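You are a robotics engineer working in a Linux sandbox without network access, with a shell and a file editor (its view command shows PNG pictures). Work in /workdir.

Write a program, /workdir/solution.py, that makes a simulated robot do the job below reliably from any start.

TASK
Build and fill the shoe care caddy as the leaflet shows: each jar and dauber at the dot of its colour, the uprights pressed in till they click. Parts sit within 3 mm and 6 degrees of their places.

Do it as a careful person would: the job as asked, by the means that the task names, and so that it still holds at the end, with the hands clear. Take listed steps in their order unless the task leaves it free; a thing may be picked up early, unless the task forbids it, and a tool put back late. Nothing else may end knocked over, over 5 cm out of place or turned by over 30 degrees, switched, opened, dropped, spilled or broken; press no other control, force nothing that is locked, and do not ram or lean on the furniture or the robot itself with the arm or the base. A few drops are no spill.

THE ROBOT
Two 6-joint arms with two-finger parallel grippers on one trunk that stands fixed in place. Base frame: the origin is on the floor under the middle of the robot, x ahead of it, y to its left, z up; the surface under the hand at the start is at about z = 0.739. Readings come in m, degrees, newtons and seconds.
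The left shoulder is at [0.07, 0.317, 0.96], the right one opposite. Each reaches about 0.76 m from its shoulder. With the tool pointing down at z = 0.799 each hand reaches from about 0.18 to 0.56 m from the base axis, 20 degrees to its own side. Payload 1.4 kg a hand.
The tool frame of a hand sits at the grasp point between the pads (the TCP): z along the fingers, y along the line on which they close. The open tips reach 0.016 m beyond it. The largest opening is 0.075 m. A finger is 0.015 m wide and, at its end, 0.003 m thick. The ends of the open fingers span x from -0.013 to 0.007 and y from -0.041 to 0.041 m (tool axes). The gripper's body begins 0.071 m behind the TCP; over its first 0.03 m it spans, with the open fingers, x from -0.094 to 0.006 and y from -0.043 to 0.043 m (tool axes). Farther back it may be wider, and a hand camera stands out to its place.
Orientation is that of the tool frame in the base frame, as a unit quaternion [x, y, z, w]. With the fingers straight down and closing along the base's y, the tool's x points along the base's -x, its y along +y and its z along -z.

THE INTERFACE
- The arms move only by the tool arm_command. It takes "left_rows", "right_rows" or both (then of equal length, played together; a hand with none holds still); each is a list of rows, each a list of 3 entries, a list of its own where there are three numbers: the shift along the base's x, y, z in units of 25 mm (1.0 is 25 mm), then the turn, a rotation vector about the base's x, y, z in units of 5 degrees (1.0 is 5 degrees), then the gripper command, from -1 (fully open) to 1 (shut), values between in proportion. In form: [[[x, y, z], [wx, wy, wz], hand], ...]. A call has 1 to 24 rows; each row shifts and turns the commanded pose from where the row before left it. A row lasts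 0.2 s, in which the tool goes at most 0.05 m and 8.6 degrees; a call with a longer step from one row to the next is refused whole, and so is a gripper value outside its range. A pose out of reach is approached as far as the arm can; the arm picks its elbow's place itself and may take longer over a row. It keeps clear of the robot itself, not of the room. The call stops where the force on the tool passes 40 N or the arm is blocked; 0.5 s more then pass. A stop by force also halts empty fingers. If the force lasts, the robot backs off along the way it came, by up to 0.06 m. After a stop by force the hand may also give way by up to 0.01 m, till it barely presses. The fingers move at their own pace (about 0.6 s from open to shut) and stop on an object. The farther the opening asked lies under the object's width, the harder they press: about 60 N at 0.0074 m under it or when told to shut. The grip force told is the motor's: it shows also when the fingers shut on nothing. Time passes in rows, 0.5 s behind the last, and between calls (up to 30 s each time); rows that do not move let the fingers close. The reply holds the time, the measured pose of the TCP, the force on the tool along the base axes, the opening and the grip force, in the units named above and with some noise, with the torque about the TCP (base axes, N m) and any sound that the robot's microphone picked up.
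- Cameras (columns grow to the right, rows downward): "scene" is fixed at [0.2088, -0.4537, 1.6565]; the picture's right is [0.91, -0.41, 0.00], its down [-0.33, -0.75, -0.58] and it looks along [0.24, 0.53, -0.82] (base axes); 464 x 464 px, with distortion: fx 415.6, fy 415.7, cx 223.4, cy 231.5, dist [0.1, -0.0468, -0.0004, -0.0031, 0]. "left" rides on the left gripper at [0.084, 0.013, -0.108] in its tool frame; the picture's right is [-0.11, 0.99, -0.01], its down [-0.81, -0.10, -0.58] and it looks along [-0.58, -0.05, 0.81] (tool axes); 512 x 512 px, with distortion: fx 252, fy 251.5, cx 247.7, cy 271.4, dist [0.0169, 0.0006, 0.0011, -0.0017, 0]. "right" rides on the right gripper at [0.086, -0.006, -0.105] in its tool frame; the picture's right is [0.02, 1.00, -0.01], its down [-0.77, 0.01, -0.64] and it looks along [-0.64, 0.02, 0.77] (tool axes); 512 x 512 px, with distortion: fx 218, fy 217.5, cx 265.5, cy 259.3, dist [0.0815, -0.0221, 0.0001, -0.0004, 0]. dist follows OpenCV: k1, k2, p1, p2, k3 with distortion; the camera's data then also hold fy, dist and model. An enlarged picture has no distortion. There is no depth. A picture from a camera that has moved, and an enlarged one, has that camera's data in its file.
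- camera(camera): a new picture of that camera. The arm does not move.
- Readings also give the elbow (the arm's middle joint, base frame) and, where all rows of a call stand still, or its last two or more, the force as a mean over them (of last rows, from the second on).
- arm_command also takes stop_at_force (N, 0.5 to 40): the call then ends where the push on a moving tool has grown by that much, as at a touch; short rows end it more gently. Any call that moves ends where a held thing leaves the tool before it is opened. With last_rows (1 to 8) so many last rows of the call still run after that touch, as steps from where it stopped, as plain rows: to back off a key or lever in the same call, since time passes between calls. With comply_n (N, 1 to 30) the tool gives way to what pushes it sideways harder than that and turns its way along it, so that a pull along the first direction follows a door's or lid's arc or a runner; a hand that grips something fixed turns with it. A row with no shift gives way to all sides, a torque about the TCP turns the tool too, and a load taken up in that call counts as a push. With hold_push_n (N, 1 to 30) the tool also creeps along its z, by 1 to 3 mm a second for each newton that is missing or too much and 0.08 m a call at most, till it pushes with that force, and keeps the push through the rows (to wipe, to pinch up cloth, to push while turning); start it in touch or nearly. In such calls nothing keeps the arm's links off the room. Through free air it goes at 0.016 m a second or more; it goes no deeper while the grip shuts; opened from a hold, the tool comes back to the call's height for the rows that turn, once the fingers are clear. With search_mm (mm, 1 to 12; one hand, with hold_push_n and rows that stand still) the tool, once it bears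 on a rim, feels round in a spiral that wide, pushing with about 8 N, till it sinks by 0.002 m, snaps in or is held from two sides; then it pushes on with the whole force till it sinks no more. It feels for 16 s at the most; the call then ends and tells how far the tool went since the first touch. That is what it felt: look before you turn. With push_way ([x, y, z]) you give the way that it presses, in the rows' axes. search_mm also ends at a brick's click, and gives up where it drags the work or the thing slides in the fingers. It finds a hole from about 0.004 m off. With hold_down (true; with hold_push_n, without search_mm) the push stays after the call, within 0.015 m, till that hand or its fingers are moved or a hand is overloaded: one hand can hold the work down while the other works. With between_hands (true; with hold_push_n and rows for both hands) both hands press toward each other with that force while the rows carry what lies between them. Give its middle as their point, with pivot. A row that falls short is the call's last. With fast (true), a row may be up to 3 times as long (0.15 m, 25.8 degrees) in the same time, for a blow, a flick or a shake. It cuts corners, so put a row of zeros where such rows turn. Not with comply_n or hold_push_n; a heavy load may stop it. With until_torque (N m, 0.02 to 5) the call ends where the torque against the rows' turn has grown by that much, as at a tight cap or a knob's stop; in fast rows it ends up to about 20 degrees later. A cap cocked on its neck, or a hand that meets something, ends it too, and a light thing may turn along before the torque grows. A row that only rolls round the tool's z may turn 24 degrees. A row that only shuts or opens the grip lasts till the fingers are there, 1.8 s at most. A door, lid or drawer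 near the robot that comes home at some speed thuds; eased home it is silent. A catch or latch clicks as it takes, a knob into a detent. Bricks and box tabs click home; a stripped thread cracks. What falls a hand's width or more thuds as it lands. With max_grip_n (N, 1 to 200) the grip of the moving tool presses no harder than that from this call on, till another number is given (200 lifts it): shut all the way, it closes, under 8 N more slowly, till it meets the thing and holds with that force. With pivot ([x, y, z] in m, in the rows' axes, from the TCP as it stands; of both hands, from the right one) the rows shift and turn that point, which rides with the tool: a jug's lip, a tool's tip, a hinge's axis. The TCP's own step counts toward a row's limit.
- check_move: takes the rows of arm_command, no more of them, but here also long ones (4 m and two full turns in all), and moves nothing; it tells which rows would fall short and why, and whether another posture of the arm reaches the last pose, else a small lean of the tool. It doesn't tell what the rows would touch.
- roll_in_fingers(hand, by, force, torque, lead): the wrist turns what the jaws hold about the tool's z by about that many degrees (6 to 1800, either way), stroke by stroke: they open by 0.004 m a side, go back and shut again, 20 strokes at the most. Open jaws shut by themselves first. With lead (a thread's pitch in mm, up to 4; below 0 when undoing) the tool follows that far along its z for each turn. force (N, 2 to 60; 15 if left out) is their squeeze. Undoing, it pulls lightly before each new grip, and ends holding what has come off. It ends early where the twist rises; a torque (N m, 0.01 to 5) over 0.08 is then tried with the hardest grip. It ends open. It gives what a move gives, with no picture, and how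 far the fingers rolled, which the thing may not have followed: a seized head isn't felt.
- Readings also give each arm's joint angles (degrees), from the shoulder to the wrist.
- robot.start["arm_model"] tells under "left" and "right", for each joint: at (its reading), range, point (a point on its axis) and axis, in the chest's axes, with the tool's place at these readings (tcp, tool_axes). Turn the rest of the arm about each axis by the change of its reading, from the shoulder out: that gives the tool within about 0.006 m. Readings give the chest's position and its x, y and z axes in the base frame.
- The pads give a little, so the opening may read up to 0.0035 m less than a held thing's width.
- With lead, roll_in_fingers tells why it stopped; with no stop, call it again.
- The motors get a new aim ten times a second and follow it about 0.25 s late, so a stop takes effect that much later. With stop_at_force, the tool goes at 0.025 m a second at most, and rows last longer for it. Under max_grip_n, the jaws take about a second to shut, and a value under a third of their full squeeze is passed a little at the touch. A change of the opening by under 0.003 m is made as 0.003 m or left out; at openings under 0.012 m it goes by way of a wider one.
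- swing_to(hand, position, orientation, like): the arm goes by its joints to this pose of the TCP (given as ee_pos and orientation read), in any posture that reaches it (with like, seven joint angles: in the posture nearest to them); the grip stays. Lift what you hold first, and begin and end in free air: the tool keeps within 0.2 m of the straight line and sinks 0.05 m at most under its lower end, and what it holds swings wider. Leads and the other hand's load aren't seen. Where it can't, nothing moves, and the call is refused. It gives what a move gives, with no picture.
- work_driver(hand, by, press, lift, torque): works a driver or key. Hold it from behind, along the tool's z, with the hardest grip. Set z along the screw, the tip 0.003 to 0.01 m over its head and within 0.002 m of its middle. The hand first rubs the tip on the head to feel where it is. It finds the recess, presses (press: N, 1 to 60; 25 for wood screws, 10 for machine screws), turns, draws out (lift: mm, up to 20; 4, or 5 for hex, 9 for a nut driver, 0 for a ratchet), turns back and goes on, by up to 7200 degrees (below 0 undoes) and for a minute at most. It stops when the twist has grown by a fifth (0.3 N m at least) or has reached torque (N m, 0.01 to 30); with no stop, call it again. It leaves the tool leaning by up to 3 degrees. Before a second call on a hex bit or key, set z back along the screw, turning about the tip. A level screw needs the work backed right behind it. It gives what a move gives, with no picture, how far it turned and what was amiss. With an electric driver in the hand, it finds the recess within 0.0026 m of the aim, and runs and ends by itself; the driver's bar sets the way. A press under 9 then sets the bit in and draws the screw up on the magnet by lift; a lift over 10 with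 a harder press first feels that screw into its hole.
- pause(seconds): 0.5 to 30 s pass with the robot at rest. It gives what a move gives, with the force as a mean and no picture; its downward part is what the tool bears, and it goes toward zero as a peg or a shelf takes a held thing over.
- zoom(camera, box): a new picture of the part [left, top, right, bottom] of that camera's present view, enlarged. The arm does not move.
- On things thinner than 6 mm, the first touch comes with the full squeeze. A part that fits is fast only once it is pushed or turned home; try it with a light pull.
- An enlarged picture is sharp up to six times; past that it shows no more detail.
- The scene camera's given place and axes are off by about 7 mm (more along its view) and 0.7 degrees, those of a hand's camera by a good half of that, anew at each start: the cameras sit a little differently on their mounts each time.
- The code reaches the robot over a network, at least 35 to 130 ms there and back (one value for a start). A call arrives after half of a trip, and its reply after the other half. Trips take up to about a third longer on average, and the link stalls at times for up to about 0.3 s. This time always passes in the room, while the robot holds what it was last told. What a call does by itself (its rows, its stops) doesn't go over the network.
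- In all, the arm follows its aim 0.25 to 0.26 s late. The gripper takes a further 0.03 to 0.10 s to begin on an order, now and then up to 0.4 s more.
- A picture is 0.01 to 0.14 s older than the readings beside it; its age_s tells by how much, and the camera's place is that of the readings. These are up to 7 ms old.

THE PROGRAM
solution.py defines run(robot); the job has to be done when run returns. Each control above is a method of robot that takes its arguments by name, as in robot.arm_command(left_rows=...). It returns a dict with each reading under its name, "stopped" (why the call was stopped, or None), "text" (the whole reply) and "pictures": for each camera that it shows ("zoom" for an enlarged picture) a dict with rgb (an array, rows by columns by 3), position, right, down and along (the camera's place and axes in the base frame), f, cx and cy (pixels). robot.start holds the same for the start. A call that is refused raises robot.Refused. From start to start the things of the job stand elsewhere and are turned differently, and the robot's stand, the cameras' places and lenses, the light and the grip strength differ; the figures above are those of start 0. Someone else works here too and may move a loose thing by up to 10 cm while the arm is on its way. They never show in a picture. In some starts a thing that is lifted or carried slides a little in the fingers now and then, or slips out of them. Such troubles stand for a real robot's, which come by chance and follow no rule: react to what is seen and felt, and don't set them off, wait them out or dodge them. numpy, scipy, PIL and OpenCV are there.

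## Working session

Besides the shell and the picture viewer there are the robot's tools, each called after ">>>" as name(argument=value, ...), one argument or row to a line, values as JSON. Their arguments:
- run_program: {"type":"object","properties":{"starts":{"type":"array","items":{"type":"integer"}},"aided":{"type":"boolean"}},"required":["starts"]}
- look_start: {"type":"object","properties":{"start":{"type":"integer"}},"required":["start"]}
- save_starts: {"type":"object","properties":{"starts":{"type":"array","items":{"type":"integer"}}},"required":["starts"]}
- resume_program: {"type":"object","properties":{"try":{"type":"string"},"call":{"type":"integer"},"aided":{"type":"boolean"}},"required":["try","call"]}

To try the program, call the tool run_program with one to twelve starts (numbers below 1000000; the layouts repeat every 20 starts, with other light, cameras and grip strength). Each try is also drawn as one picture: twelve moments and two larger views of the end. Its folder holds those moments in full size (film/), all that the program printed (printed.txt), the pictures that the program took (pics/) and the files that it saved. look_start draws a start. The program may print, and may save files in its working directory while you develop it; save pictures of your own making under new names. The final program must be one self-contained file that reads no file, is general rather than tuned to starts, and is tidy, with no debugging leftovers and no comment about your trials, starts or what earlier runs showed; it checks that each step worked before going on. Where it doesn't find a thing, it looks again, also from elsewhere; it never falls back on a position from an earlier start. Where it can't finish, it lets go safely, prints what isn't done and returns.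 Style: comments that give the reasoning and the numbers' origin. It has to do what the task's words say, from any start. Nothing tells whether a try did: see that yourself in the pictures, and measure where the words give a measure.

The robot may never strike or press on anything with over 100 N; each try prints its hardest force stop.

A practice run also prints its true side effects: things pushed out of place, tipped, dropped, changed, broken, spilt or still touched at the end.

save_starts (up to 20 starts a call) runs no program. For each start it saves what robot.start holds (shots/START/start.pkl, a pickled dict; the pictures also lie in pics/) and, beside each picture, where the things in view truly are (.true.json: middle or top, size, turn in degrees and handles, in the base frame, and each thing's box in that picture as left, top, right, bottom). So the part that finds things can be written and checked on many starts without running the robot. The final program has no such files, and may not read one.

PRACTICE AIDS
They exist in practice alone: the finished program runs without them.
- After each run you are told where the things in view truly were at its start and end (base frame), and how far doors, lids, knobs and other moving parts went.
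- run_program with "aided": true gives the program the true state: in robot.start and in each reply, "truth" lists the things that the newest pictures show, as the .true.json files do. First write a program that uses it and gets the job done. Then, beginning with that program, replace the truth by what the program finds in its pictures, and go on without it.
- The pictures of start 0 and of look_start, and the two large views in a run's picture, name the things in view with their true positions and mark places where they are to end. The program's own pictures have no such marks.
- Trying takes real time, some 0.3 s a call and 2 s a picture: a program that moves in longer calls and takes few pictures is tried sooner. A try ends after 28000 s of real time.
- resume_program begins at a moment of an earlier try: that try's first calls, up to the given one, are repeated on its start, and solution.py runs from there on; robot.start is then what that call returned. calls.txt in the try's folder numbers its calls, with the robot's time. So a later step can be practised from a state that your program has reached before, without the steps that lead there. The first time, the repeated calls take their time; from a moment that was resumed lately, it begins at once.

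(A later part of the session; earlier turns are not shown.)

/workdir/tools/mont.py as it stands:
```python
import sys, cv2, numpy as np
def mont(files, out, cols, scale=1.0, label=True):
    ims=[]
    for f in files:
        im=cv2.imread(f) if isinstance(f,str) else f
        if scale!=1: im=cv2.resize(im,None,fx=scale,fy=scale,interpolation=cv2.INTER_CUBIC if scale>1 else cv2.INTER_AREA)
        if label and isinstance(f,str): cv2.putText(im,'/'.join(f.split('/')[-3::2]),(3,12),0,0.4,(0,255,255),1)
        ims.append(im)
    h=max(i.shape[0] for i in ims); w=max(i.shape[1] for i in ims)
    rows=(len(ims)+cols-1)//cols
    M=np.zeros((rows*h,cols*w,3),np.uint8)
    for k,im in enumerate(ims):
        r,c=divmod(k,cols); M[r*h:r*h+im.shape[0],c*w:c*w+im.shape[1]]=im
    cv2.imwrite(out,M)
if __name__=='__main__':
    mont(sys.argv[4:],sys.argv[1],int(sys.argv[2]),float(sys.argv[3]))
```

View /workdir/tmp/a.png

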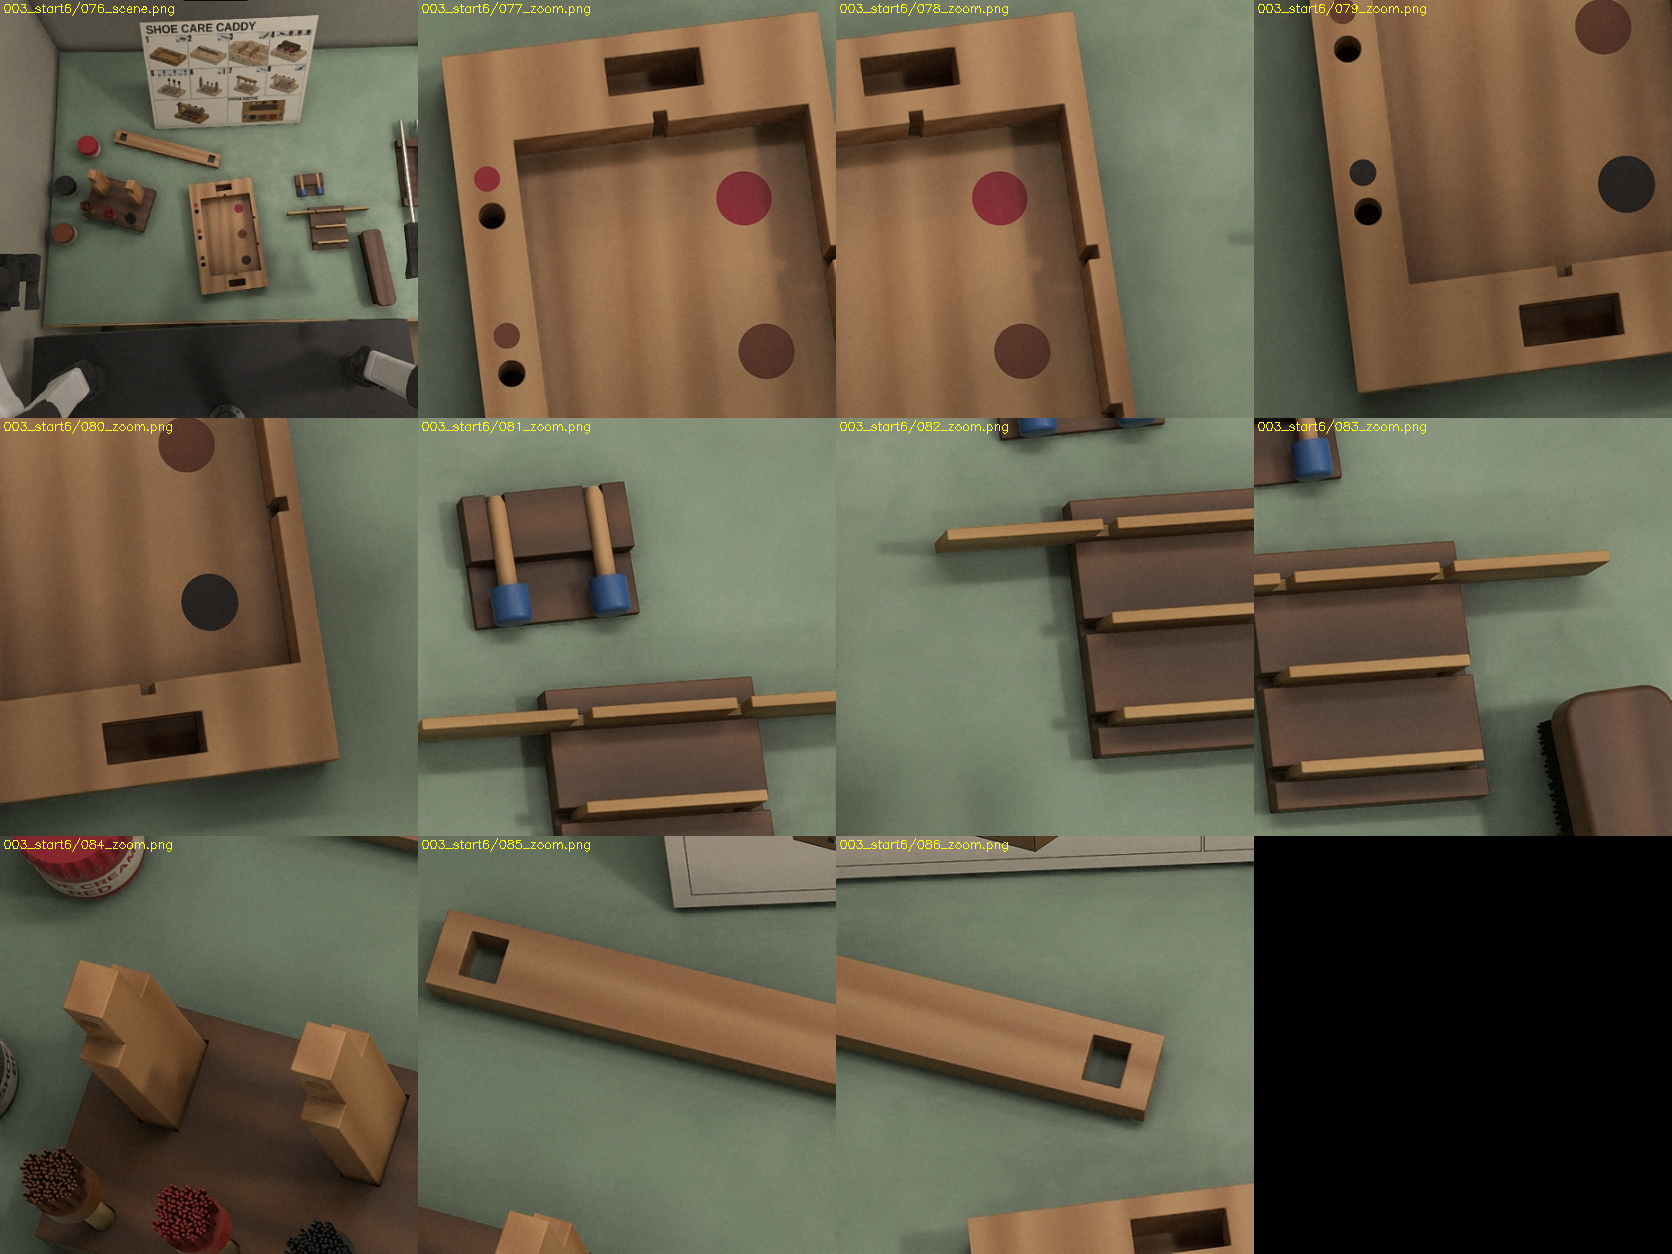

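```bash
cd /workdir; mkdir -p src exp; cat > tools/am.py <<'EOF'
import pickle, numpy as np
np.set_printoptions(precision=4,suppress=True,linewidth=200)
from scipy.spatial.transform import Rotation as Rot
out={'left':[],'right':[]}
for s in range(20):
    d=pickle.load(open(f'shots/{s}/start.pkl','rb'))
    for h in out:
        m=d['arm_model'][h]
        P=np.array(m['point']);A=np.array(m['axis']);at=np.array(m['at']); tcp=np.array(m['tcp']); R=np.array(m['tool_axes']).T
        ref=np.array([0,0,0,90,0,90,0])
        for j in range(7):
            if j==2: continue
            r=Rot.from_rotvec(A[j]/np.linalg.norm(A[j])*np.radians(ref[j]-at[j])).as_matrix()
            P[j+1:]=(P[j+1:]-P[j])@r.T+P[j]; A[j+1:]=A[j+1:]@r.T; tcp=r@(tcp-P[j])+P[j]; R=r@R
        out[h].append(np.vstack([P,A,tcp,R.T]))
    if s<3: print(d['chest position'])
for h in out:
    a=np.array(out[h]); print(h); print(np.hstack([a.mean(0),a.std(0)]))
for s in range(20):
    d=pickle.load(open(f'shots/{s}/start.pkl','rb'))
    o=[]
    for h in out:
        p=d['pictures'][h]; R=Rot.from_quat(d[h+'_orientation']).as_matrix()
        o+=[(R.T@(p['position']-d[h+'_ee_pos'])*1000).round(0),(R.T@p['along']).round(2),round((R.T@p['right'])[0],2),p['f']]
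    print(s,*o)
EOF
python3 tools/am.py
```

```text
[0.0001, -0.0001, 0.96]
[0.0, -0.0001, 0.9599]
[-0.0001, 0.0001, 0.96]
left
[[ 0.06    0.3    -0.0409  0.      0.      0.    ]
 [ 0.08    0.3    -0.      0.      0.      0.    ]
 [ 0.08    0.3    -0.      0.      0.      0.    ]
 [ 0.08    0.3     0.264   0.      0.      0.    ]
 [ 0.325   0.3     0.324   0.      0.      0.    ]
 [ 0.399   0.3     0.3635  0.      0.      0.    ]
 [ 0.4343  0.3     0.324   0.      0.      0.    ]
 [ 0.      0.     -1.      0.      0.      0.    ]
 [-0.      1.      0.      0.0001  0.      0.    ]
 [ 0.      0.      0.      0.      0.      0.    ]
 [-0.      1.     -0.      0.0001  0.      0.    ]
 [-0.      1.     -0.      0.0001  0.      0.    ]
 [-0.     -0.      1.      0.0001  0.      0.    ]
 [-1.     -0.     -0.      0.      0.0001  0.0001]
 [ 0.5653  0.3     0.28    0.      0.      0.0001]
 [ 0.     -0.     -1.      0.0001  0.0001  0.    ]
 [-0.      1.      0.      0.0001  0.      0.0001]
 [ 1.      0.      0.      0.      0.0001  0.0001]]
right
[[ 0.06   -0.3    -0.0409  0.      0.      0.    ]
 [ 0.08   -0.3    -0.      0.      0.      0.    ]
 [ 0.08   -0.3    -0.      0.      0.      0.    ]
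 [ 0.08   -0.3     0.264   0.      0.      0.    ]
 [ 0.325  -0.3     0.324   0.      0.      0.    ]
 [ 0.399  -0.3     0.3635  0.0001  0.      0.    ]
 [ 0.4343 -0.3     0.324   0.      0.      0.0001]
 [ 0.      0.      1.      0.      0.      0.    ]
 [ 0.      1.      0.      0.0001  0.      0.    ]
 [ 0.      0.      0.      0.      0.      0.    ]
 [ 0.      1.     -0.      0.0001  0.      0.    ]
 [ 0.      1.     -0.      0.0001  0.      0.    ]
 [-0.      0.     -1.      0.0001  0.      0.    ]
 [ 1.     -0.     -0.      0.      0.0001  0.0001]
 [ 0.5653 -0.3     0.28    0.0001  0.      0.0001]
 [-0.     -0.     -1.      0.0001  0.0001  0.    ]
 [ 0.      1.     -0.      0.0001  0.      0.0001]
 [ 1.     -0.     -0.      0.      0.0001  0.0001]]
0 [  85.   15. -108.] [-0.58 -0.05  0.81] -0.11 252.0 [  86.   -6. -105.] [-0.64  0.02  0.77] 0.02 218.0
1 [  84.   10. -110.] [-0.56 -0.1   0.83] -0.17 260.7 [  88.   -8. -109.] [-0.6   0.11  0.79] 0.12 217.1
2 [  79.   11. -108.] [-0.67 -0.13  0.74] -0.16 260.4 [  82.  -11. -105.] [-0.63 -0.01  0.78] 0.09 228.5
3 [  83.   12. -110.] [-0.66 -0.05  0.75] -0.08 256.7 [  84.  -15. -109.] [-0.57  0.01  0.82] 0.01 267.0
4 [  89.    5. -110.] [-0.56 -0.04  0.83] -0.06 240.2 [  87.   -4. -105.] [-0.64  0.06  0.77] 0.02 256.6
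5 [  91.    8. -109.] [-0.61 -0.11  0.78] -0.09 241.9 [  84.  -10. -106.] [-0.66  0.13  0.74] 0.21 233.1
6 [  85.   10. -109.] [-0.64 -0.09  0.77] -0.09 220.4 [  81.   -7. -103.] [-0.55  0.08  0.83] 0.06 236.4
7 [  86.   13. -104.] [-0.61 -0.11  0.79] -0.14 251.6 [  85.   -7. -105.] [-0.59  0.05  0.81] 0.12 212.2
8 [  83.   10. -108.] [-0.57 -0.11  0.81] -0.2 252.0 [  85.   -4. -104.] [-0.58  0.07  0.81] 0.09 220.7
9 [  86.   12. -105.] [-0.62 -0.02  0.78] -0.01 234.3 [  81.   -9. -107.] [-0.61  0.08  0.79] 0.09 208.4
10 [  80.    6. -108.] [-0.6  -0.03  0.8 ] -0.16 267.0 [  86.   -2. -108.] [-0.61  0.02  0.8 ] 0.0 246.1
11 [  80.    4. -106.] [-0.57 -0.05  0.82] -0.17 234.7 [  77.  -12. -104.] [-0.63  0.05  0.78] 0.01 223.9
12 [  84.   12. -109.] [-0.61 -0.07  0.79] -0.09 258.2 [  88.   -9. -107.] [-0.59  0.05  0.81] 0.12 209.9
13 [  85.   12. -107.] [-0.63 -0.01  0.78] -0.07 209.8 [  86.  -12. -106.] [-0.55 -0.    0.83] 0.12 224.1
14 [  82.    6. -106.] [-0.56 -0.09  0.82] -0.06 219.8 [  83.  -14. -107.] [-0.6   0.01  0.8 ] 0.07 222.3
15 [  86.   11. -105.] [-0.59 -0.1   0.8 ] -0.07 245.0 [  89.   -4. -107.] [-0.66  0.03  0.75] 0.03 243.6
16 [  78.   13. -107.] [-0.58 -0.11  0.81] -0.13 224.9 [  78.   -3. -104.] [-0.58  0.04  0.81] 0.09 269.2
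17 [  80.   15. -105.] [-0.61 -0.04  0.79] -0.07 228.7 [  82.  -11. -104.] [-0.66  0.13  0.74] 0.2 216.6
18 [  84.   15. -105.] [-0.55 -0.03  0.84] -0.14 238.4 [  87.   -4. -106.] [-0.58  0.06  0.82] 0.07 218.5
19 [  89.   14. -109.] [-0.65 -0.11  0.75] -0.06 241.5 [  82.   -5. -104.] [-0.63  0.08  0.77] 0.11 246.1
```

```bash
cd /workdir; cat > exp/kin.py <<'EOF'
import numpy as np, pickle
from scipy.spatial.transform import Rotation as Rot
def rv(v): return Rot.from_rotvec(v).as_matrix()
def Rx(a): return rv([a,0,0])
def Ry(a): return rv([0,a,0])
def Rz(a): return rv([0,0,a])
def pose(R=np.eye(3),p=(0,0,0)):
    T=np.eye(4);T[:3,:3]=R;T[:3,3]=p;return T
def inv(T): return pose(T[:3,:3].T,-T[:3,:3].T@T[:3,3])
def app(T,P): return np.asarray(P)@T[:3,:3].T+T[:3,3]
def logR(R): return Rot.from_matrix(R).as_rotvec()
SIDE={'left':1,'right':-1}
TOOL0=np.array([[0,0,1.],[0,1,0],[-1,0,0]])
D=np.pi/180
LO=np.array([-148,-88,-88,-88,-88,-118])*D; HI=np.array([148,118,85,88,88,118])*D
def canon(h,r):
    s=SIDE[h]; return np.array([-s*r[0],r[1],r[3]-90,r[4],s*(r[5]-90),-s*r[6]])*D
def frames(h,q):
    F=[pose(Rz(q[0]),(0.06,0.3*SIDE[h],0.96))]
    for R,p in ((Ry(q[1]),(0.02,0,0)),(Ry(q[2]),(0,0,0.264)),(Ry(q[3]),(0.245,0,0.06)),(Rz(q[4]),(0.074,0,0)),(Rx(q[5]),(0.0353,0,0)),(TOOL0,(0.131,0,-0.044))):
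        F.append(F[-1]@pose(R,p))
    return F
def fk(h,q): return frames(h,q)[-1]
def ik(h,T):
    R=T[:3,:3]; W=T[:3,3]-0.044*R[:,0]-0.1663*R[:,2]-(0.06,0.3*SIDE[h],0.96)
    q1=np.arctan2(W[1],W[0]); M=Rz(-q1)@R@TOOL0.T
    q5=np.arcsin(M[1,0]); ph=np.arctan2(-M[2,0],M[0,0]); q6=np.arctan2(-M[1,2],M[1,1])
    r=np.hypot(W[0],W[1])-0.02-0.074*np.cos(ph); z=W[2]+0.074*np.sin(ph)
    a,b=0.264,np.hypot(0.245,0.06); c=(r*r+z*z-a*a-b*b)/(2*a*b)
    if abs(c)>1: return None
    e=np.arccos(c); q2=np.arctan2(r,z)-np.arctan2(b*np.sin(e),a+b*c); q3=e-np.arctan2(0.245,0.06)
    q=np.array([q1,q2,q3,ph-q2-q3,q5,q6])
    return q if np.all(q>LO+2*D) and np.all(q<HI-2*D) else None
DOWN=np.diag([-1.,1,-1])
def tool(p,yaw=0,tilt=0,az=None,):
    az=yaw if az is None else az
    return pose(Rz(az*D)@Ry(-tilt*D)@Rz((yaw-az)*D)@DOWN,p)
def readpose(r,h): return pose(Rot.from_quat(r[h+'_orientation']).as_matrix(),r[h+'_ee_pos'])
class Bot:
    def __init__(s,robot):
        s.robot=robot; s.r=robot.start; s.cmd={h:readpose(s.r,h) for h in SIDE}; s.g={h:-1 for h in SIDE}; s.log=[]
    def path(s,h,Ts,**kw):
        rows=[];C=s.cmd[h]
        for T in Ts:
            dp=T[:3,3]-C[:3,3]; dr=logR(T[:3,:3]@C[:3,:3].T)
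            n=int(max(np.linalg.norm(dp)/0.04,np.linalg.norm(dr)/(8*D)))+1
            rows+=[[list(dp/n/0.025),list(dr/n/(5*D)),s.g[h]]]*n; C=T
        s.cmd[h]=C
        for i in range(0,len(rows),24):
            s.r=s.robot.arm_command(**{h+'_rows':rows[i:i+24]},**kw)
            if s.r['stopped']:
                print('STOP',s.r['stopped']); s.cmd[h]=readpose(s.r,h); break
        return s.r
    def go(s,h,T):
        a=canon(h,s.r[h+'_joint angles']); b=ik(h,T); n=int(np.abs(a-b).max()/(5*D))+1
        return s.path(h,[fk(h,a+(b-a)*(i+1)/n) for i in range(n)]+[T])
    def shot(s,h,box=None,tag=''):
        r=s.robot.camera(camera=h) if box is None else s.robot.zoom(camera=h,box=[int(b) for b in box])
        p=r['pictures'][h if box is None else 'zoom']
        s.log.append(dict(h=h,tag=tag,pic=p,box=box,r={k:v for k,v in s.r.items() if k not in('pictures','text','truth')},truth=r.get('truth')))
        return r
    def save(s): pickle.dump(s.log,open('log.pkl','wb'))
EOF
cat > solution.py <<'EOF'
import sys; sys.path.insert(0,'/workdir/exp')
from kin import *
def run(robot):
    b=Bot(robot); rng=np.random.default_rng(1)
    box=[t for t in robot.start['truth'] if t['name']=='caddy box'][0]; c=np.array(box['centre'])
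    park={'left':tool((0.28,0.3,1.05),0,20),'right':tool((0.25,-0.42,1.05),-30,20)}
    for h in SIDE: b.go(h,park[h])
    for h in SIDE:
        n=0
        while n<36:
            az=np.degrees(np.arctan2(c[1]-0.3*SIDE[h],c[0]-0.06))
            T=tool((0,0,0),az+rng.uniform(-100,100),rng.uniform(0,25),az+rng.uniform(-90,90))
            R=T[:3,:3]; ray=R@np.array([-0.2,0,0.98])
            d=rng.uniform(0.24,0.4)
            T[:3,3]=c-d*ray-R@np.array([0.085,0,-0.107])+rng.uniform(-.03,.03,3)
            if T[2,3]<0.88 or ik(h,T) is None or (T[1,3]>0.03 and T[2,3]<0.95): continue
            b.go(h,T); r=b.shot(h); n+=1
            b.log[-1]['cmd']=T
        print({k:v for k,v in r.items() if k not in('pictures','truth')})
        b.go(h,park[h])
        for g in (-1,-0.5,0,0.5,0.85,1):
            b.g[h]=g; b.path(h,[b.cmd[h]]*3); b.shot(h,tag='grip'); b.shot(h,[156,156,356,356],tag='gripz'); print(g,b.r[h+'_grip_width'],b.r[h+'_grip_force'])
        b.g[h]=-1
    b.save()
EOF
```

```text
(no output)
```

>>> run_program(
  starts=[13,5,4],
  aided=true,
)

```text
start 13: the program ran to its end; ended at 306 s after 198 calls; force stops 0; side effects: none; picture: runs/004_start13/film.png
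truly, at the start (base frame, m): caddy box middle [0.465, -0.01, 0.75], turned -142.0 degrees; long divider middle [0.541, -0.221, 0.751], turned -94.0 degrees; short divider middle [0.466, -0.216, 0.751], turned 176.0 degrees; short divider middle [0.504, -0.219, 0.751], turned 176.0 degrees; shine brush middle [0.389, -0.342, 0.754], turned -140.0 degrees; handle bar middle [0.685, 0.062, 0.741], turned 100.0 degrees; black cream jar middle [0.471, 0.414, 0.754], turned 107.0 degrees; black cream dauber middle [0.504, 0.19, 0.784], turned -98.0 degrees; brown cream jar middle [0.29, 0.316, 0.754], turned -19.0 degrees; brown cream dauber middle [0.486, 0.238, 0.784], turned -97.0 degrees; red cream jar middle [0.647, 0.252, 0.754], turned -79.0 degrees; red cream dauber middle [0.467, 0.286, 0.784], turned -133.0 degrees; peg middle [0.637, -0.226, 0.745], turned -130.0 degrees; peg middle [0.604, -0.265, 0.745], turned -130.0 degrees; upright middle [0.527, 0.299, 0.808], turned 111.0 degrees; upright middle [0.557, 0.22, 0.808], turned 111.0 degrees
truly, at the end (base frame, m): caddy box middle [0.465, -0.01, 0.75], turned -142.0 degrees; long divider middle [0.541, -0.221, 0.751], turned -94.0 degrees; short divider middle [0.466, -0.216, 0.751], turned 176.0 degrees; short divider middle [0.504, -0.219, 0.751], turned 176.0 degrees; shine brush middle [0.389, -0.342, 0.754], turned -140.0 degrees; handle bar middle [0.685, 0.062, 0.741], turned 100.0 degrees; black cream jar middle [0.471, 0.414, 0.754], turned 107.0 degrees; black cream dauber middle [0.504, 0.19, 0.784], turned -98.0 degrees; brown cream jar middle [0.29, 0.316, 0.754], turned -19.0 degrees; brown cream dauber middle [0.486, 0.238, 0.784], turned -97.0 degrees; red cream jar middle [0.647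, 0.252, 0.754], turned -79.0 degrees; red cream dauber middle [0.467, 0.286, 0.784], turned -133.0 degrees; peg middle [0.637, -0.226, 0.745], turned -130.0 degrees; peg middle [0.604, -0.265, 0.745], turned -130.0 degrees; upright middle [0.527, 0.299, 0.808], turned 111.0 degrees; upright middle [0.557, 0.22, 0.808], turned 111.0 degrees
{'stopped': None, 'text': 'taken', 'taken': ''}
-1 0.075 0.1
-0.5 0.0559 0.1
0 0.038 0.1
0.5 0.0191 0.2
0.85 0.006 0.0
1 0.0 43.8
{'stopped': None, 'text': 'taken', 'taken': ''}
-1 0.075 0.0
-0.5 0.0559 0.1
0 0.038 0.1
0.5 0.0191 0.1
0.85 0.006 0.0
1 0.0 44.0

start 5: the program ran to its end; ended at 321 s after 199 calls; force stops 0; side effects: none; picture: runs/004_start5/film.png
truly, at the start (base frame, m): caddy box middle [0.354, 0.017, 0.755], turned 103.0 degrees; long divider middle [0.508, -0.224, 0.756], turned -100.0 degrees; short divider middle [0.432, -0.212, 0.756], turned 170.0 degrees; short divider middle [0.47, -0.218, 0.756], turned 170.0 degrees; shine brush middle [0.603, -0.363, 0.76], turned 25.0 degrees; handle bar middle [0.613, -0.035, 0.746], turned -106.0 degrees; black cream jar middle [0.576, 0.35, 0.76], turned -151.0 degrees; black cream dauber middle [0.457, 0.274, 0.79], turned -90.0 degrees; brown cream jar middle [0.44, 0.462, 0.76], turned 17.0 degrees; brown cream dauber middle [0.444, 0.325, 0.79], turned -109.0 degrees; red cream jar middle [0.248, 0.389, 0.76], turned 67.0 degrees; red cream dauber middle [0.431, 0.376, 0.79], turned -40.0 degrees; peg middle [0.698, -0.161, 0.75], turned -103.0 degrees; peg middle [0.687, -0.21, 0.75], turned -103.0 degrees; upright middle [0.494, 0.382, 0.814], turned 104.0 degrees; upright middle [0.515, 0.298, 0.814], turned 104.0 degrees
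truly, at the end (base frame, m): caddy box middle [0.354, 0.017, 0.755], turned 103.0 degrees; long divider middle [0.508, -0.224, 0.756], turned -100.0 degrees; short divider middle [0.432, -0.212, 0.756], turned 170.0 degrees; short divider middle [0.47, -0.218, 0.756], turned 170.0 degrees; shine brush middle [0.603, -0.363, 0.76], turned 25.0 degrees; handle bar middle [0.613, -0.035, 0.746], turned -106.0 degrees; black cream jar middle [0.576, 0.35, 0.76], turned -151.0 degrees; black cream dauber middle [0.457, 0.274, 0.79], turned -90.0 degrees; brown cream jar middle [0.44, 0.462, 0.76], turned 17.0 degrees; brown cream dauber middle [0.444, 0.325, 0.79], turned -109.0 degrees; red cream jar middle [0.248, 0.389, 0.76], turned 67.0 degrees; red cream dauber middle [0.431, 0.376, 0.79], turned -40.0 degrees; peg middle [0.698, -0.161, 0.75], turned -103.0 degrees; peg middle [0.687, -0.21, 0.75], turned -103.0 degrees; upright middle [0.494, 0.382, 0.814], turned 104.0 degrees; upright middle [0.515, 0.298, 0.814], turned 104.0 degrees
{'stopped': None, 'text': 'taken', 'taken': ''}
-1 0.0749 0.0
-0.5 0.0559 0.2
0 0.038 0.0
0.5 0.019 0.1
0.85 0.0061 0.0
1 0.0 40.2
{'stopped': None, 'text': 'taken', 'taken': ''}
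-1 0.0749 0.0
-0.5 0.0559 0.0
0 0.038 0.0
0.5 0.019 0.0
0.85 0.0061 0.1
1 0.0 39.8

start 4: the program ran to its end; ended at 316 s after 199 calls; force stops 0; side effects: none; picture: runs/004_start4/film.png
truly, at the start (base frame, m): caddy box middle [0.462, -0.029, 0.754], turned 89.0 degrees; long divider middle [0.469, -0.313, 0.755], turned -90.0 degrees; short divider middle [0.384, -0.313, 0.755], turned -180.0 degrees; short divider middle [0.426, -0.313, 0.755], turned 179.0 degrees; shine brush middle [0.525, -0.475, 0.759], turned 171.0 degrees; handle bar middle [0.699, 0.125, 0.744], turned 88.0 degrees; black cream jar middle [0.413, 0.395, 0.759], turned 107.0 degrees; black cream dauber middle [0.486, 0.175, 0.793], turned -103.0 degrees; brown cream jar middle [0.628, 0.36, 0.759], turned 34.0 degrees; brown cream dauber middle [0.493, 0.292, 0.793], turned 17.0 degrees; red cream jar middle [0.724, 0.326, 0.759], turned -93.0 degrees; red cream dauber middle [0.49, 0.233, 0.793], turned -170.0 degrees; peg middle [0.641, -0.196, 0.747], turned -91.0 degrees; peg middle [0.64, -0.246, 0.747], turned -91.0 degrees; upright middle [0.562, 0.277, 0.82], turned 86.0 degrees; upright middle [0.556, 0.181, 0.82], turned 86.0 degrees
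truly, at the end (base frame, m): caddy box middle [0.462, -0.029, 0.754], turned 89.0 degrees; long divider middle [0.469, -0.313, 0.755], turned -90.0 degrees; short divider middle [0.384, -0.313, 0.755], turned -180.0 degrees; short divider middle [0.426, -0.313, 0.755], turned 179.0 degrees; shine brush middle [0.525, -0.475, 0.759], turned 171.0 degrees; handle bar middle [0.699, 0.125, 0.744], turned 88.0 degrees; black cream jar middle [0.413, 0.395, 0.759], turned 107.0 degrees; black cream dauber middle [0.486, 0.175, 0.793], turned -103.0 degrees; brown cream jar middle [0.628, 0.36, 0.759], turned 34.0 degrees; brown cream dauber middle [0.493, 0.292, 0.793], turned 17.0 degrees; red cream jar middle [0.724, 0.326, 0.759], turned -93.0 degrees; red cream dauber middle [0.49, 0.233, 0.793], turned -170.0 degrees; peg middle [0.641, -0.196, 0.747], turned -91.0 degrees; peg middle [0.64, -0.246, 0.747], turned -91.0 degrees; upright middle [0.562, 0.277, 0.82], turned 86.0 degrees; upright middle [0.556, 0.181, 0.82], turned 86.0 degrees
{'stopped': None, 'text': 'taken', 'taken': ''}
-1 0.075 0.0
-0.5 0.056 0.2
0 0.038 0.0
0.5 0.019 0.1
0.85 0.006 0.1
1 0.0 40.6
{'stopped': None, 'text': 'taken', 'taken': ''}
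-1 0.075 0.0
-0.5 0.056 0.1
0 0.038 0.1
0.5 0.019 0.0
0.85 0.006 0.0
1 0.0 40.6
```

```bash
cd /workdir; ls runs; python3 - <<'EOF'
import pickle,sys,glob
sys.path.insert(0,'tools')
from mont import mont
L=pickle.load(open(glob.glob('runs/*_start13/log.pkl')[0],'rb'))
mont([L[i]['pic']['rgb'][:,:,::-1].copy() for i in (0,1,2,50,36,37,43,47)],'tmp/a.png',4,0.85)
EOF
```

```text
002_start0
003_start6
004_start13
004_start4
004_start5
```

View /workdir/tmp/a.png

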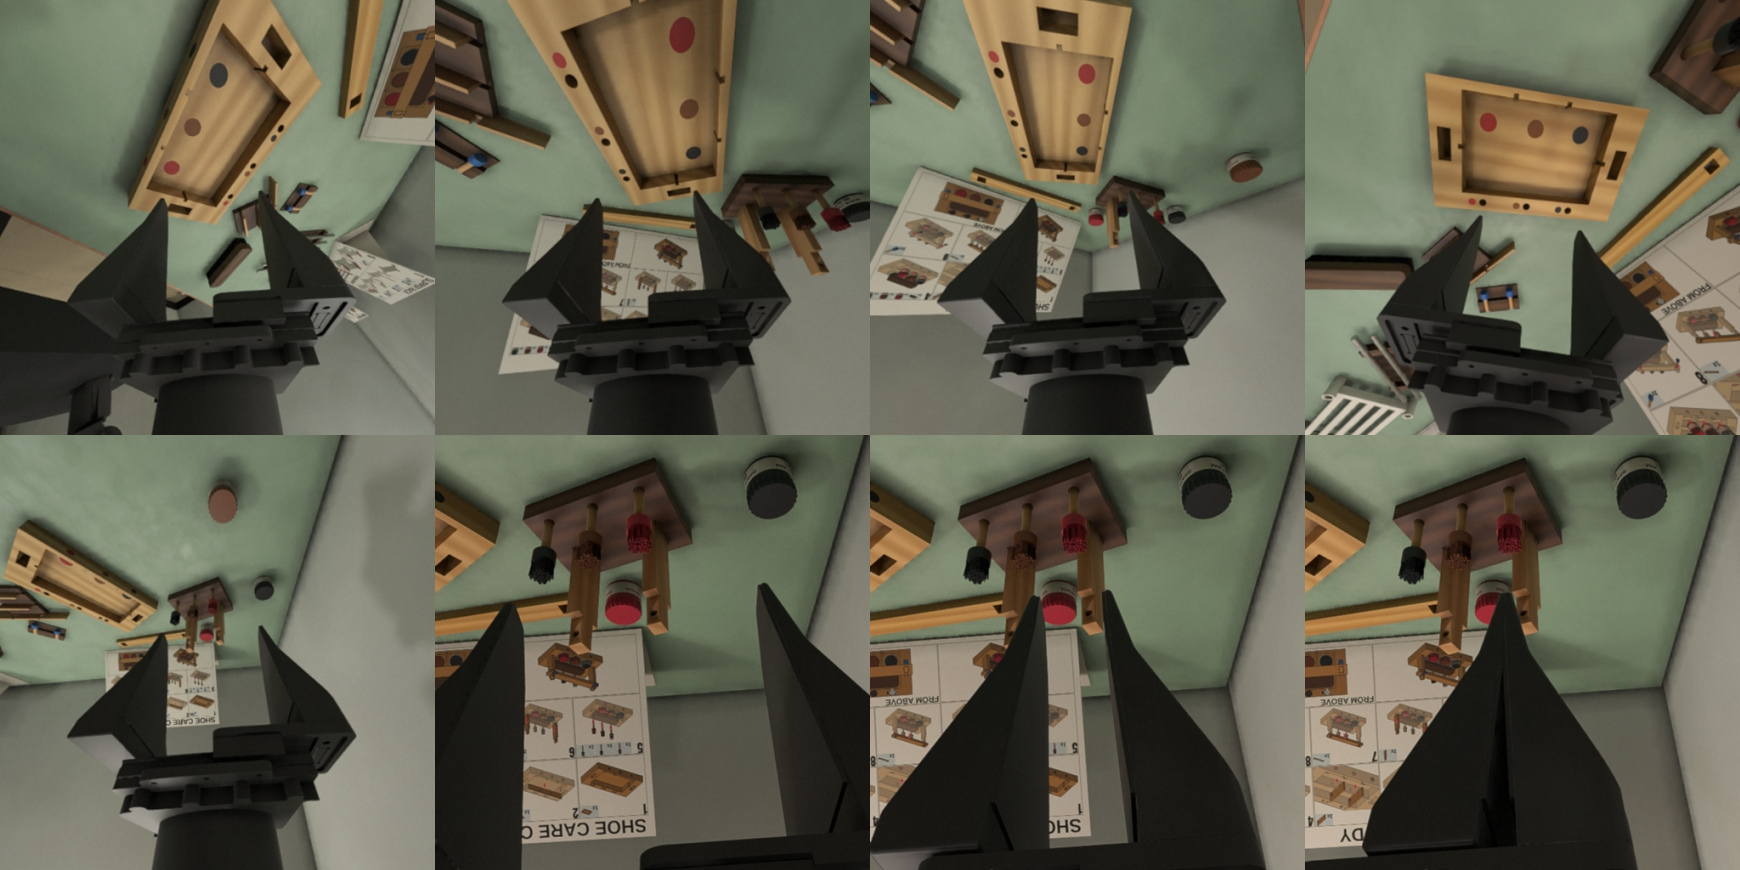

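```bash
cd /workdir; cat > exp/meas.py <<'EOF'
import sys,json; sys.path.insert(0,'/workdir/exp')
from kin import *
np.set_printoptions(precision=1,suppress=True,linewidth=200)
def cam(n):
    return json.load(open(f'/workdir/runs/003_start6/pics/0{n}_zoom.json'))
def bp(X,Y,z):
    k=int(X//418)+4*int(Y//418); u=(X%418)/0.9; v=(Y%418)/0.9; c=cam(76+k)
    d=np.array(c['along'])+(u-c['cx'])/c['f']*np.array(c['right'])+(v-c['cy'])/c['f']*np.array(c['down'])
    p=np.array(c['position']); return p+d*(z-p[2])/d[2]
zt=0.773
C=np.array([bp(443,58,zt),bp(817,13,zt),bp(339,758,zt),bp(1358,392,zt)])
print(np.linalg.norm(C-np.roll(C,1,0),axis=1)*1000)
o=C.mean(0); ex=(C[0]+C[1]-C[2]-C[3]); L=np.linalg.norm(ex)/2; ex/=2*L; ey=np.cross([0,0,1],ex); s=L/0.2775
def b(X,Y,z=zt): p=bp(X,Y,z)-o; return np.array([p@ex,p@ey])*1000/s
print('outer',[b(*p) for p in [(443,58),(817,13),(339,758),(1358,392)]])
print('inner',[b(*p) for p in [(514,141),(808,105),(300,661),(1409,284)]])
print('mort',[b(*p) for p in [(604,59),(699,47),(704,85),(608,96),(102,724),(203,712),(207,752),(106,764)]])
print('groove',[b(*p) for p in [(652,112),(666,110),(668,122),(141,695),(155,693),(1097,244),(1099,257),(287,496),(288,510)]])
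print('holes',[b(*p) for p in [(492,216),(478,216),(506,216),(511,373),(1368,212)]])
print('dots',[b(*p) for p in [(487,179),(474,179),(500,179),(506,335),(1363,173)]])
print('fdots',[b(*p,0.7425) for p in [(743,198),(716,198),(771,198),(766,351),(210,602)]])
def ln(a,b,z): return round(np.linalg.norm(bp(*a,z)-bp(*b,z))*1000/s,1)
print('rack',ln((1070,501),(1454,542),.752),ln((1454,542),(1488,796),.752))
print('pegrack',ln((461,497),(625,482),.75),ln((461,497),(476,628),.745),ln((461,497),(470,562),.75),'peg d',ln((491,540),(511,538),.747),'head',ln((492,590),(529,587),.747))
print('long',ln((946,531),(1609,552),.77),'slot',ln((1103,520),(1117,519),.77),'th',ln((1000,527),(1001,538),.77))
print('bar hole',ln((473,931),(509,940),.751),ln((473,931),(459,974),.751),ln((484,957),(1107,1061),.751))
print('tenon',ln((80,960),(113,971),.9),ln((80,960),(64,1005),.9))
EOF
python3 exp/meas.py | sed 's/array//g'
```

```text
[295.4 171.5 294.7 172.2]
outer [([138.9,  80.6]), ([138.6, -80.6]), ([-138.6,  -81. ]), ([-138.9,   81. ])]
inner [([98.9, 55. ]), ([ 98.7, -70.8]), ([-98.1, -71.3]), ([-98.8,  55.1])]
mort [([129.8,  12.5]), ([130. , -28.4]), ([113. , -28.2]), ([113.4,  13. ]), ([-113. ,   12.2]), ([-113.5,  -29.1]), ([-129.5,  -28.4]), ([-129.1,   12.7])]
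groove [([104.1,  -4.7]), ([104.2, -10.7]), ([ 98.9, -10.8]), ([-103.5,   -5.1]), ([-103.4,  -10.9]), ([ 37.3, -75.9]), ([ 31.7, -75.9]), ([-30.5, -76.3]), ([-36.3, -75.8])]
holes [([67.7, 68.2]), ([68.5, 74. ]), ([67. , 62.3]), ([ 0.5, 68.4]), ([-67.8,  68.1])]
dots [([83.9, 68.4]), ([84.6, 73.8]), ([83.2, 62.9]), ([16.6, 68.5]), ([-51.7,  68.1])]
fdots [([ 68.3, -40.6]), ([ 69.8, -29. ]), ([ 66.8, -52.7]), ([  0.6, -40.9]), ([-67.2, -41.3])]
rack 89.0 109.5
pegrack 72.3 59.4 29.6 peg d 8.8 head 16.2
long 205.7 slot 5.9 th 4.7
bar hole 16.8 21.1 243.3
tenon 13.5 18.5
```

```bash
cd /workdir; cat > exp/vis.py <<'EOF'
from kin import *
import cv2
def blocks(add,cut=()):
    """boxes (x0,x1,y0,y1,z0,z1) -> solids, crease segments"""
    B=np.sort(np.array(list(add)+list(cut),float).reshape(-1,3,2),axis=2)
    G=[np.unique(B[:,a].round(6)) for a in range(3)]
    mid=np.meshgrid(*[(g[1:]+g[:-1])/2 for g in G],indexing='ij')
    occ=np.zeros(mid[0].shape,bool)
    for i,b in enumerate(B):
        occ[np.all([(mid[a]>b[a,0])&(mid[a]<b[a,1]) for a in range(3)],axis=0)]=i<len(add)
    segs=[]
    for a in range(3):
        o=np.pad(np.moveaxis(occ,a,0),1).astype(int); u,v=[k for k in range(3) if k!=a]
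        crease=(o[:,1:,1:]+o[:,:-1,:-1]-o[:,1:,:-1]-o[:,:-1,1:])!=0
        d=np.diff(crease.astype(int),axis=0).transpose(1,2,0)
        for (j,k,i0),(_,_,i1) in zip(np.argwhere(d>0),np.argwhere(d<0)):
            s=np.zeros((2,3)); s[:,a]=G[a][[i0,i1]]; s[:,u]=G[u][j]; s[:,v]=G[v][k]; segs.append(s)
    sol=[];left=occ.copy()
    while left.any():
        lo=np.argwhere(left)[0]; hi=lo+1
        for a in (2,0,1):
            for end,step in ((hi,1),(lo,-1)):
                while True:
                    end[a]+=step
                    if not(0<=end[a]<=occ.shape[a]) or not occ[tuple(map(slice,lo,hi))].all(): end[a]-=step; break
        left[tuple(map(slice,lo,hi))]=False
        sol.append([[G[a][lo[a]] for a in range(3)],[G[a][hi[a]] for a in range(3)]])
    return np.array(sol),np.array(segs)
def hidden(P,eye,sol,eps=0.1):
    d=eye-P; d[np.abs(d)<1e-9]=1e-9
    a=(sol[None,:,0]+eps-P[:,None])/d[:,None]; b=(sol[None,:,1]-eps-P[:,None])/d[:,None]
    t0=np.minimum(a,b).max(2); t1=np.maximum(a,b).min(2)
    return ((t1>np.maximum(t0,0))&(t0<1)).any(1)
def samples(segs,circles,counts=None,step=3):
    if counts is None: counts=[max(1,int(np.linalg.norm(s[1]-s[0])/step)) for s in segs]
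    P=[];T=[]
    for s,n in zip(segs,counts):
        P.append(s[0]+np.outer((np.arange(n)+.5)/n,s[1]-s[0])); T.append(np.tile((s[1]-s[0])/np.linalg.norm(s[1]-s[0]),(n,1)))
    a=np.arange(16)*np.pi/8
    for c,ax,r in circles:
        u,v=np.eye(3)[[(ax+1)%3,(ax+2)%3]]
        P.append(c+r*(np.outer(np.cos(a),u)+np.outer(np.sin(a),v))); T.append(np.outer(-np.sin(a),u)+np.outer(np.cos(a),v))
    return np.vstack(P),np.vstack(T),counts
class View:
    def __init__(s,p):
        s.rgb=p['rgb']; s.im=cv2.GaussianBlur(p['rgb'].astype(np.float32),(0,0),0.7)
        s.f=np.array([p['f'],p.get('fy',p['f'])]); s.c=np.array([p['cx'],p['cy']]); s.k=np.array(p.get('dist',np.zeros(5)))
        U,_,V=np.linalg.svd(np.array([p['right'],p['down'],p['along']]).T); s.T=pose(U@V,p['position'])
    def proj(s,C):
        z=np.maximum(C[...,2],1e-3); x=np.clip(C[...,0]/z,-1.5,1.5); y=np.clip(C[...,1]/z,-1.5,1.5); r=np.minimum(x*x+y*y,2.6); k=s.k
        g=1+k[0]*r+k[1]*r*r
        return np.stack([x*g+2*k[2]*x*y+k[3]*(r+2*x*x),y*g+k[2]*(r+2*y*y)+2*k[3]*x*y],-1)*s.f+s.c
    def peaks(s,uv,n,R,K=3):
        t=np.stack([-n[:,1],n[:,0]],1); k=np.arange(-R-2,R+3)
        prof=0
        for o in(-1.5,0,1.5):
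            m=(uv[:,None]+k[None,:,None]*n[:,None]+o*t[:,None]).astype(np.float32)
            prof=prof+cv2.remap(s.im,m[...,0],m[...,1],cv2.INTER_LINEAR,borderMode=cv2.BORDER_REPLICATE)/3
        g=np.linalg.norm(prof[:,2:]-prof[:,:-2],axis=2)
        a,b,c=g[:,:-2],g[:,1:-1],g[:,2:]
        st=np.where((b>a)&(b>=c),b,0)/(np.linalg.norm(prof[:,2:-2],axis=2)+40)
        off=k[2:-2]+0.5*(a-c)/np.minimum(a-2*b+c,-1e-6)
        i=np.argsort(-st,axis=1)[:,:K]
        return np.take_along_axis(off,i,1),np.take_along_axis(st,i,1)
def measure(v,M,P,Tn,sol,R,mask=None):
    """M: model(mm)->camera"""
    eye=np.linalg.inv(M)[:3,3]
    C=app(M,P); uv=v.proj(C); d=v.proj(app(M,P+0.1*Tn))-uv; d/=np.linalg.norm(d,axis=1)[:,None]+1e-12; n=np.stack([d[:,1],-d[:,0]],1)
    ok=(C[:,2]>0.02)&(uv>4).all(1)&(uv<v.rgb.shape[0]-5).all(1)
    ok[ok]&=~hidden(P[ok],eye,sol)
    if mask is not None: ok[ok]&=~mask[uv[ok,1].astype(int),uv[ok,0].astype(int)]
    i=np.where(ok)[0]
    off,st=v.peaks(uv[i],n[i],R)
    return i,n[i],(uv[i]*n[i]).sum(1)[:,None]+off,np.clip((st-0.02)/0.08,0,1)
def delta(x): return pose(rv(x[3:6]),x[:3])
def fit(v,M,P,Tn,sol,sched=(12,8,5,3,2,1,0.6),mask=None):
    for sg in sched:
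        i,n,tg,st=measure(v,M,P,Tn,sol,int(2.5*sg)+1,mask)
        for it in range(4):
            f=lambda x:(v.proj(app(M@delta(x),P[i]))*n).sum(1)
            f0=f(np.zeros(6)); J=np.stack([(f(e*1e-4)-f0)/1e-4 for e in np.eye(6)],1)
            r=tg-f0[:,None]; w=st*np.exp(-r*r/2/sg**2); W=w.sum(1); r=(w*r).sum(1)/(W+1e-9); W=W/(W+0.3)
            M=M@delta(np.linalg.solve(J.T@(J*W[:,None])+np.diag([.01]*3+[300]*3)*sg*sg,J.T@(W*r)))
    return M,W.mean()*1.3,np.sqrt((W*r*r).sum()/W.sum())
def draw(v,M,P,Tn,sol,k=2,im=None):
    if im is None: im=cv2.resize(v.rgb[:,:,::-1],None,fx=k,fy=k,interpolation=cv2.INTER_CUBIC)
    ok=~hidden(P,np.linalg.inv(M)[:3,3],sol)
    for u in v.proj(app(M,P[ok])): cv2.circle(im,tuple((((u+.5)*k-.5)*16).astype(int)),10,(255,255,0),-1,cv2.LINE_AA,4)
    return im
BOXP=dict(L=138.75,W=80.7,H=36,l=98.7,ya=55.1,yb=-71,fl=8,m0=113.2,m1=129.6,my=-8,mw=20.6,gl=103.8,gw=2.9,sx=33.9,sy=-76,hx=67.8,hy=68.2,hr=5.7,dx=16.1,dr=5.5,fy=-40.9,fr=11.8,fx=67.8)
def boxmodel(p):
    g=type('o',(),p)
    cut=[(-g.l,g.l,g.yb,g.ya,g.fl,g.H),(-g.gl,g.gl,g.my-g.gw,g.my+g.gw,g.fl,g.H)]
    for s in(-1,1): cut+=[(s*g.m0,s*g.m1,g.my-g.mw,g.my+g.mw,g.fl,g.H),(s*g.sx-g.gw,s*g.sx+g.gw,g.sy,g.yb,g.fl,g.H)]
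    sol,segs=blocks([(-g.L,g.L,-g.W,g.W,0,g.H)],cut)
    cir=[]
    for s in(-1,0,1): cir+=[((s*g.hx,g.hy,g.H),2,g.hr),((s*g.hx+g.dx,g.hy,g.H),2,g.dr),((s*g.fx,g.fy,g.fl),2,g.fr)]
    return sol,segs,cir
def gripmask(v):
    m=(v.im.max(2)<70)&(v.im.max(2)-v.im.min(2)<14)
    m=cv2.morphologyEx(m.astype(np.uint8),cv2.MORPH_OPEN,np.ones((3,3))); n,l=cv2.connectedComponents(m)
    k=np.bincount(l[-60:,200:300].ravel())[1:].argmax()+1
    return cv2.dilate((l==k).astype(np.uint8),np.ones((9,9)))>0
EOF
cat > exp/cal1.py <<'EOF'
from vis import *
import sys; sys.path.insert(0,'/workdir/tools')
from mont import mont
np.set_printoptions(precision=2,suppress=True,linewidth=200)
sol,segs,cir=boxmodel(BOXP); P,Tn,cnt=samples(segs,cir); print(len(sol),len(segs),len(P))
out={}
for st in (13,5,4):
    L=pickle.load(open(f'/workdir/runs/004_start{st}/log.pkl','rb')); ims=[]
    b=[t for t in L[0]['truth'] if t['name']=='caddy box'][0]; s=b['size'][0]/277.5
    B=pose(Rz(b['yaw']*D),b['centre'][:2]+[b['foot_top_z'][0]]); S=np.diag([s,s,s,1])
    for h in SIDE:
        E=np.eye(4); res=[]
        for e in L:
            if e['tag'] or e['h']!=h: continue
            v=View(e['pic']); m=gripmask(v)
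            best=None
            for k in range(12):
                E2=E@pose(rv(np.random.randn(3)*0.04*(k>0)))
                r=fit(v,inv(v.T@E2)@B@S,P,Tn,sol,mask=m)
                if best is None or r[1]>best[1]: best=r
                if best[1]>0.62: break
            M,q,rms=best
            Tc=B@inv(M@np.linalg.inv(S)); 
            if q>0.55: E=inv(v.T)@Tc; res.append((e,v.T,Tc,M))
            if len(res)<4: print(st,h,round(q,2),round(rms,2),(Tc[:3,3]-v.T[:3,3])*1000,logR(Tc[:3,:3]@v.T[:3,:3].T)/D); ims.append(draw(v,M,P,Tn,sol)[:600])
        print(len(res)); out[st,h]=(B,s,res)
pickle.dump(out,open('/workdir/tmp/cal.pkl','wb'))
mont(ims[1:5],'/workdir/tmp/a.png',2,0.8)
EOF
cd exp; time python3 cal1.py
```

```text
18 96 1602
13 left 0.91 0.3 [ 2.8   8.12 -7.4 ] [1.46 2.18 1.88]
13 left 0.87 0.38 [ 4.04  1.15 -7.24] [1.78 1.3  2.05]
13 left 0.88 0.39 [ 6.22  1.89 -9.96] [2.18 0.86 2.15]
36
13 right 0.87 0.34 [-9.42  3.96  2.16] [ 2.47 -1.67  0.38]
13 right 0.89 0.32 [-7.62  2.85  6.26] [ 1.9  -2.01  0.24]
13 right 0.85 0.35 [-8.55  0.01  3.79] [ 1.53 -2.85  0.03]
36
5 left 0.91 0.33 [2.74 1.23 5.06] [ 1.41  0.54 -1.89]
5 left 0.88 0.36 [8.35 6.47 5.21] [ 0.23  1.94 -2.25]
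5 left 0.89 0.32 [7.91 2.68 5.71] [ 1.2   1.79 -1.82]
36
5 right 0.84 0.36 [ 8.21 -1.07 -0.28] [-2.35  0.18  1.33]
5 right 0.9 0.33 [ 9.36 -7.22 -2.64] [-3.36  0.23  0.97]
5 right 0.9 0.34 [12.43  1.62  2.68] [-3.31  0.19  1.07]
36
4 left 0.9 0.37 [ -4.2  -20.54   6.41] [-0.47 -5.4  -3.76]
4 left 0.86 0.42 [ 2.82  0.54 -9.7 ] [-0.08 -3.44 -4.72]
4 left 0.87 0.39 [-9.72 -2.55 -3.16] [-0.65 -3.26 -4.51]
4 left 0.38 0.58 [-8.43 -3.85 15.88] [-1.09 -3.14 -4.52]
32
4 right 0.81 0.36 [-0.31 -2.87 -3.73] [-2.31  2.    3.07]
4 right 0.83 0.41 [10.48 -3.49  8.41] [-4.31  1.98  2.34]
4 right 0.85 0.36 [7.47 6.34 2.96] [-4.18  0.78  2.43]
36
real	0m28.694s
user	0m28.259s
sys	0m0.651s
```

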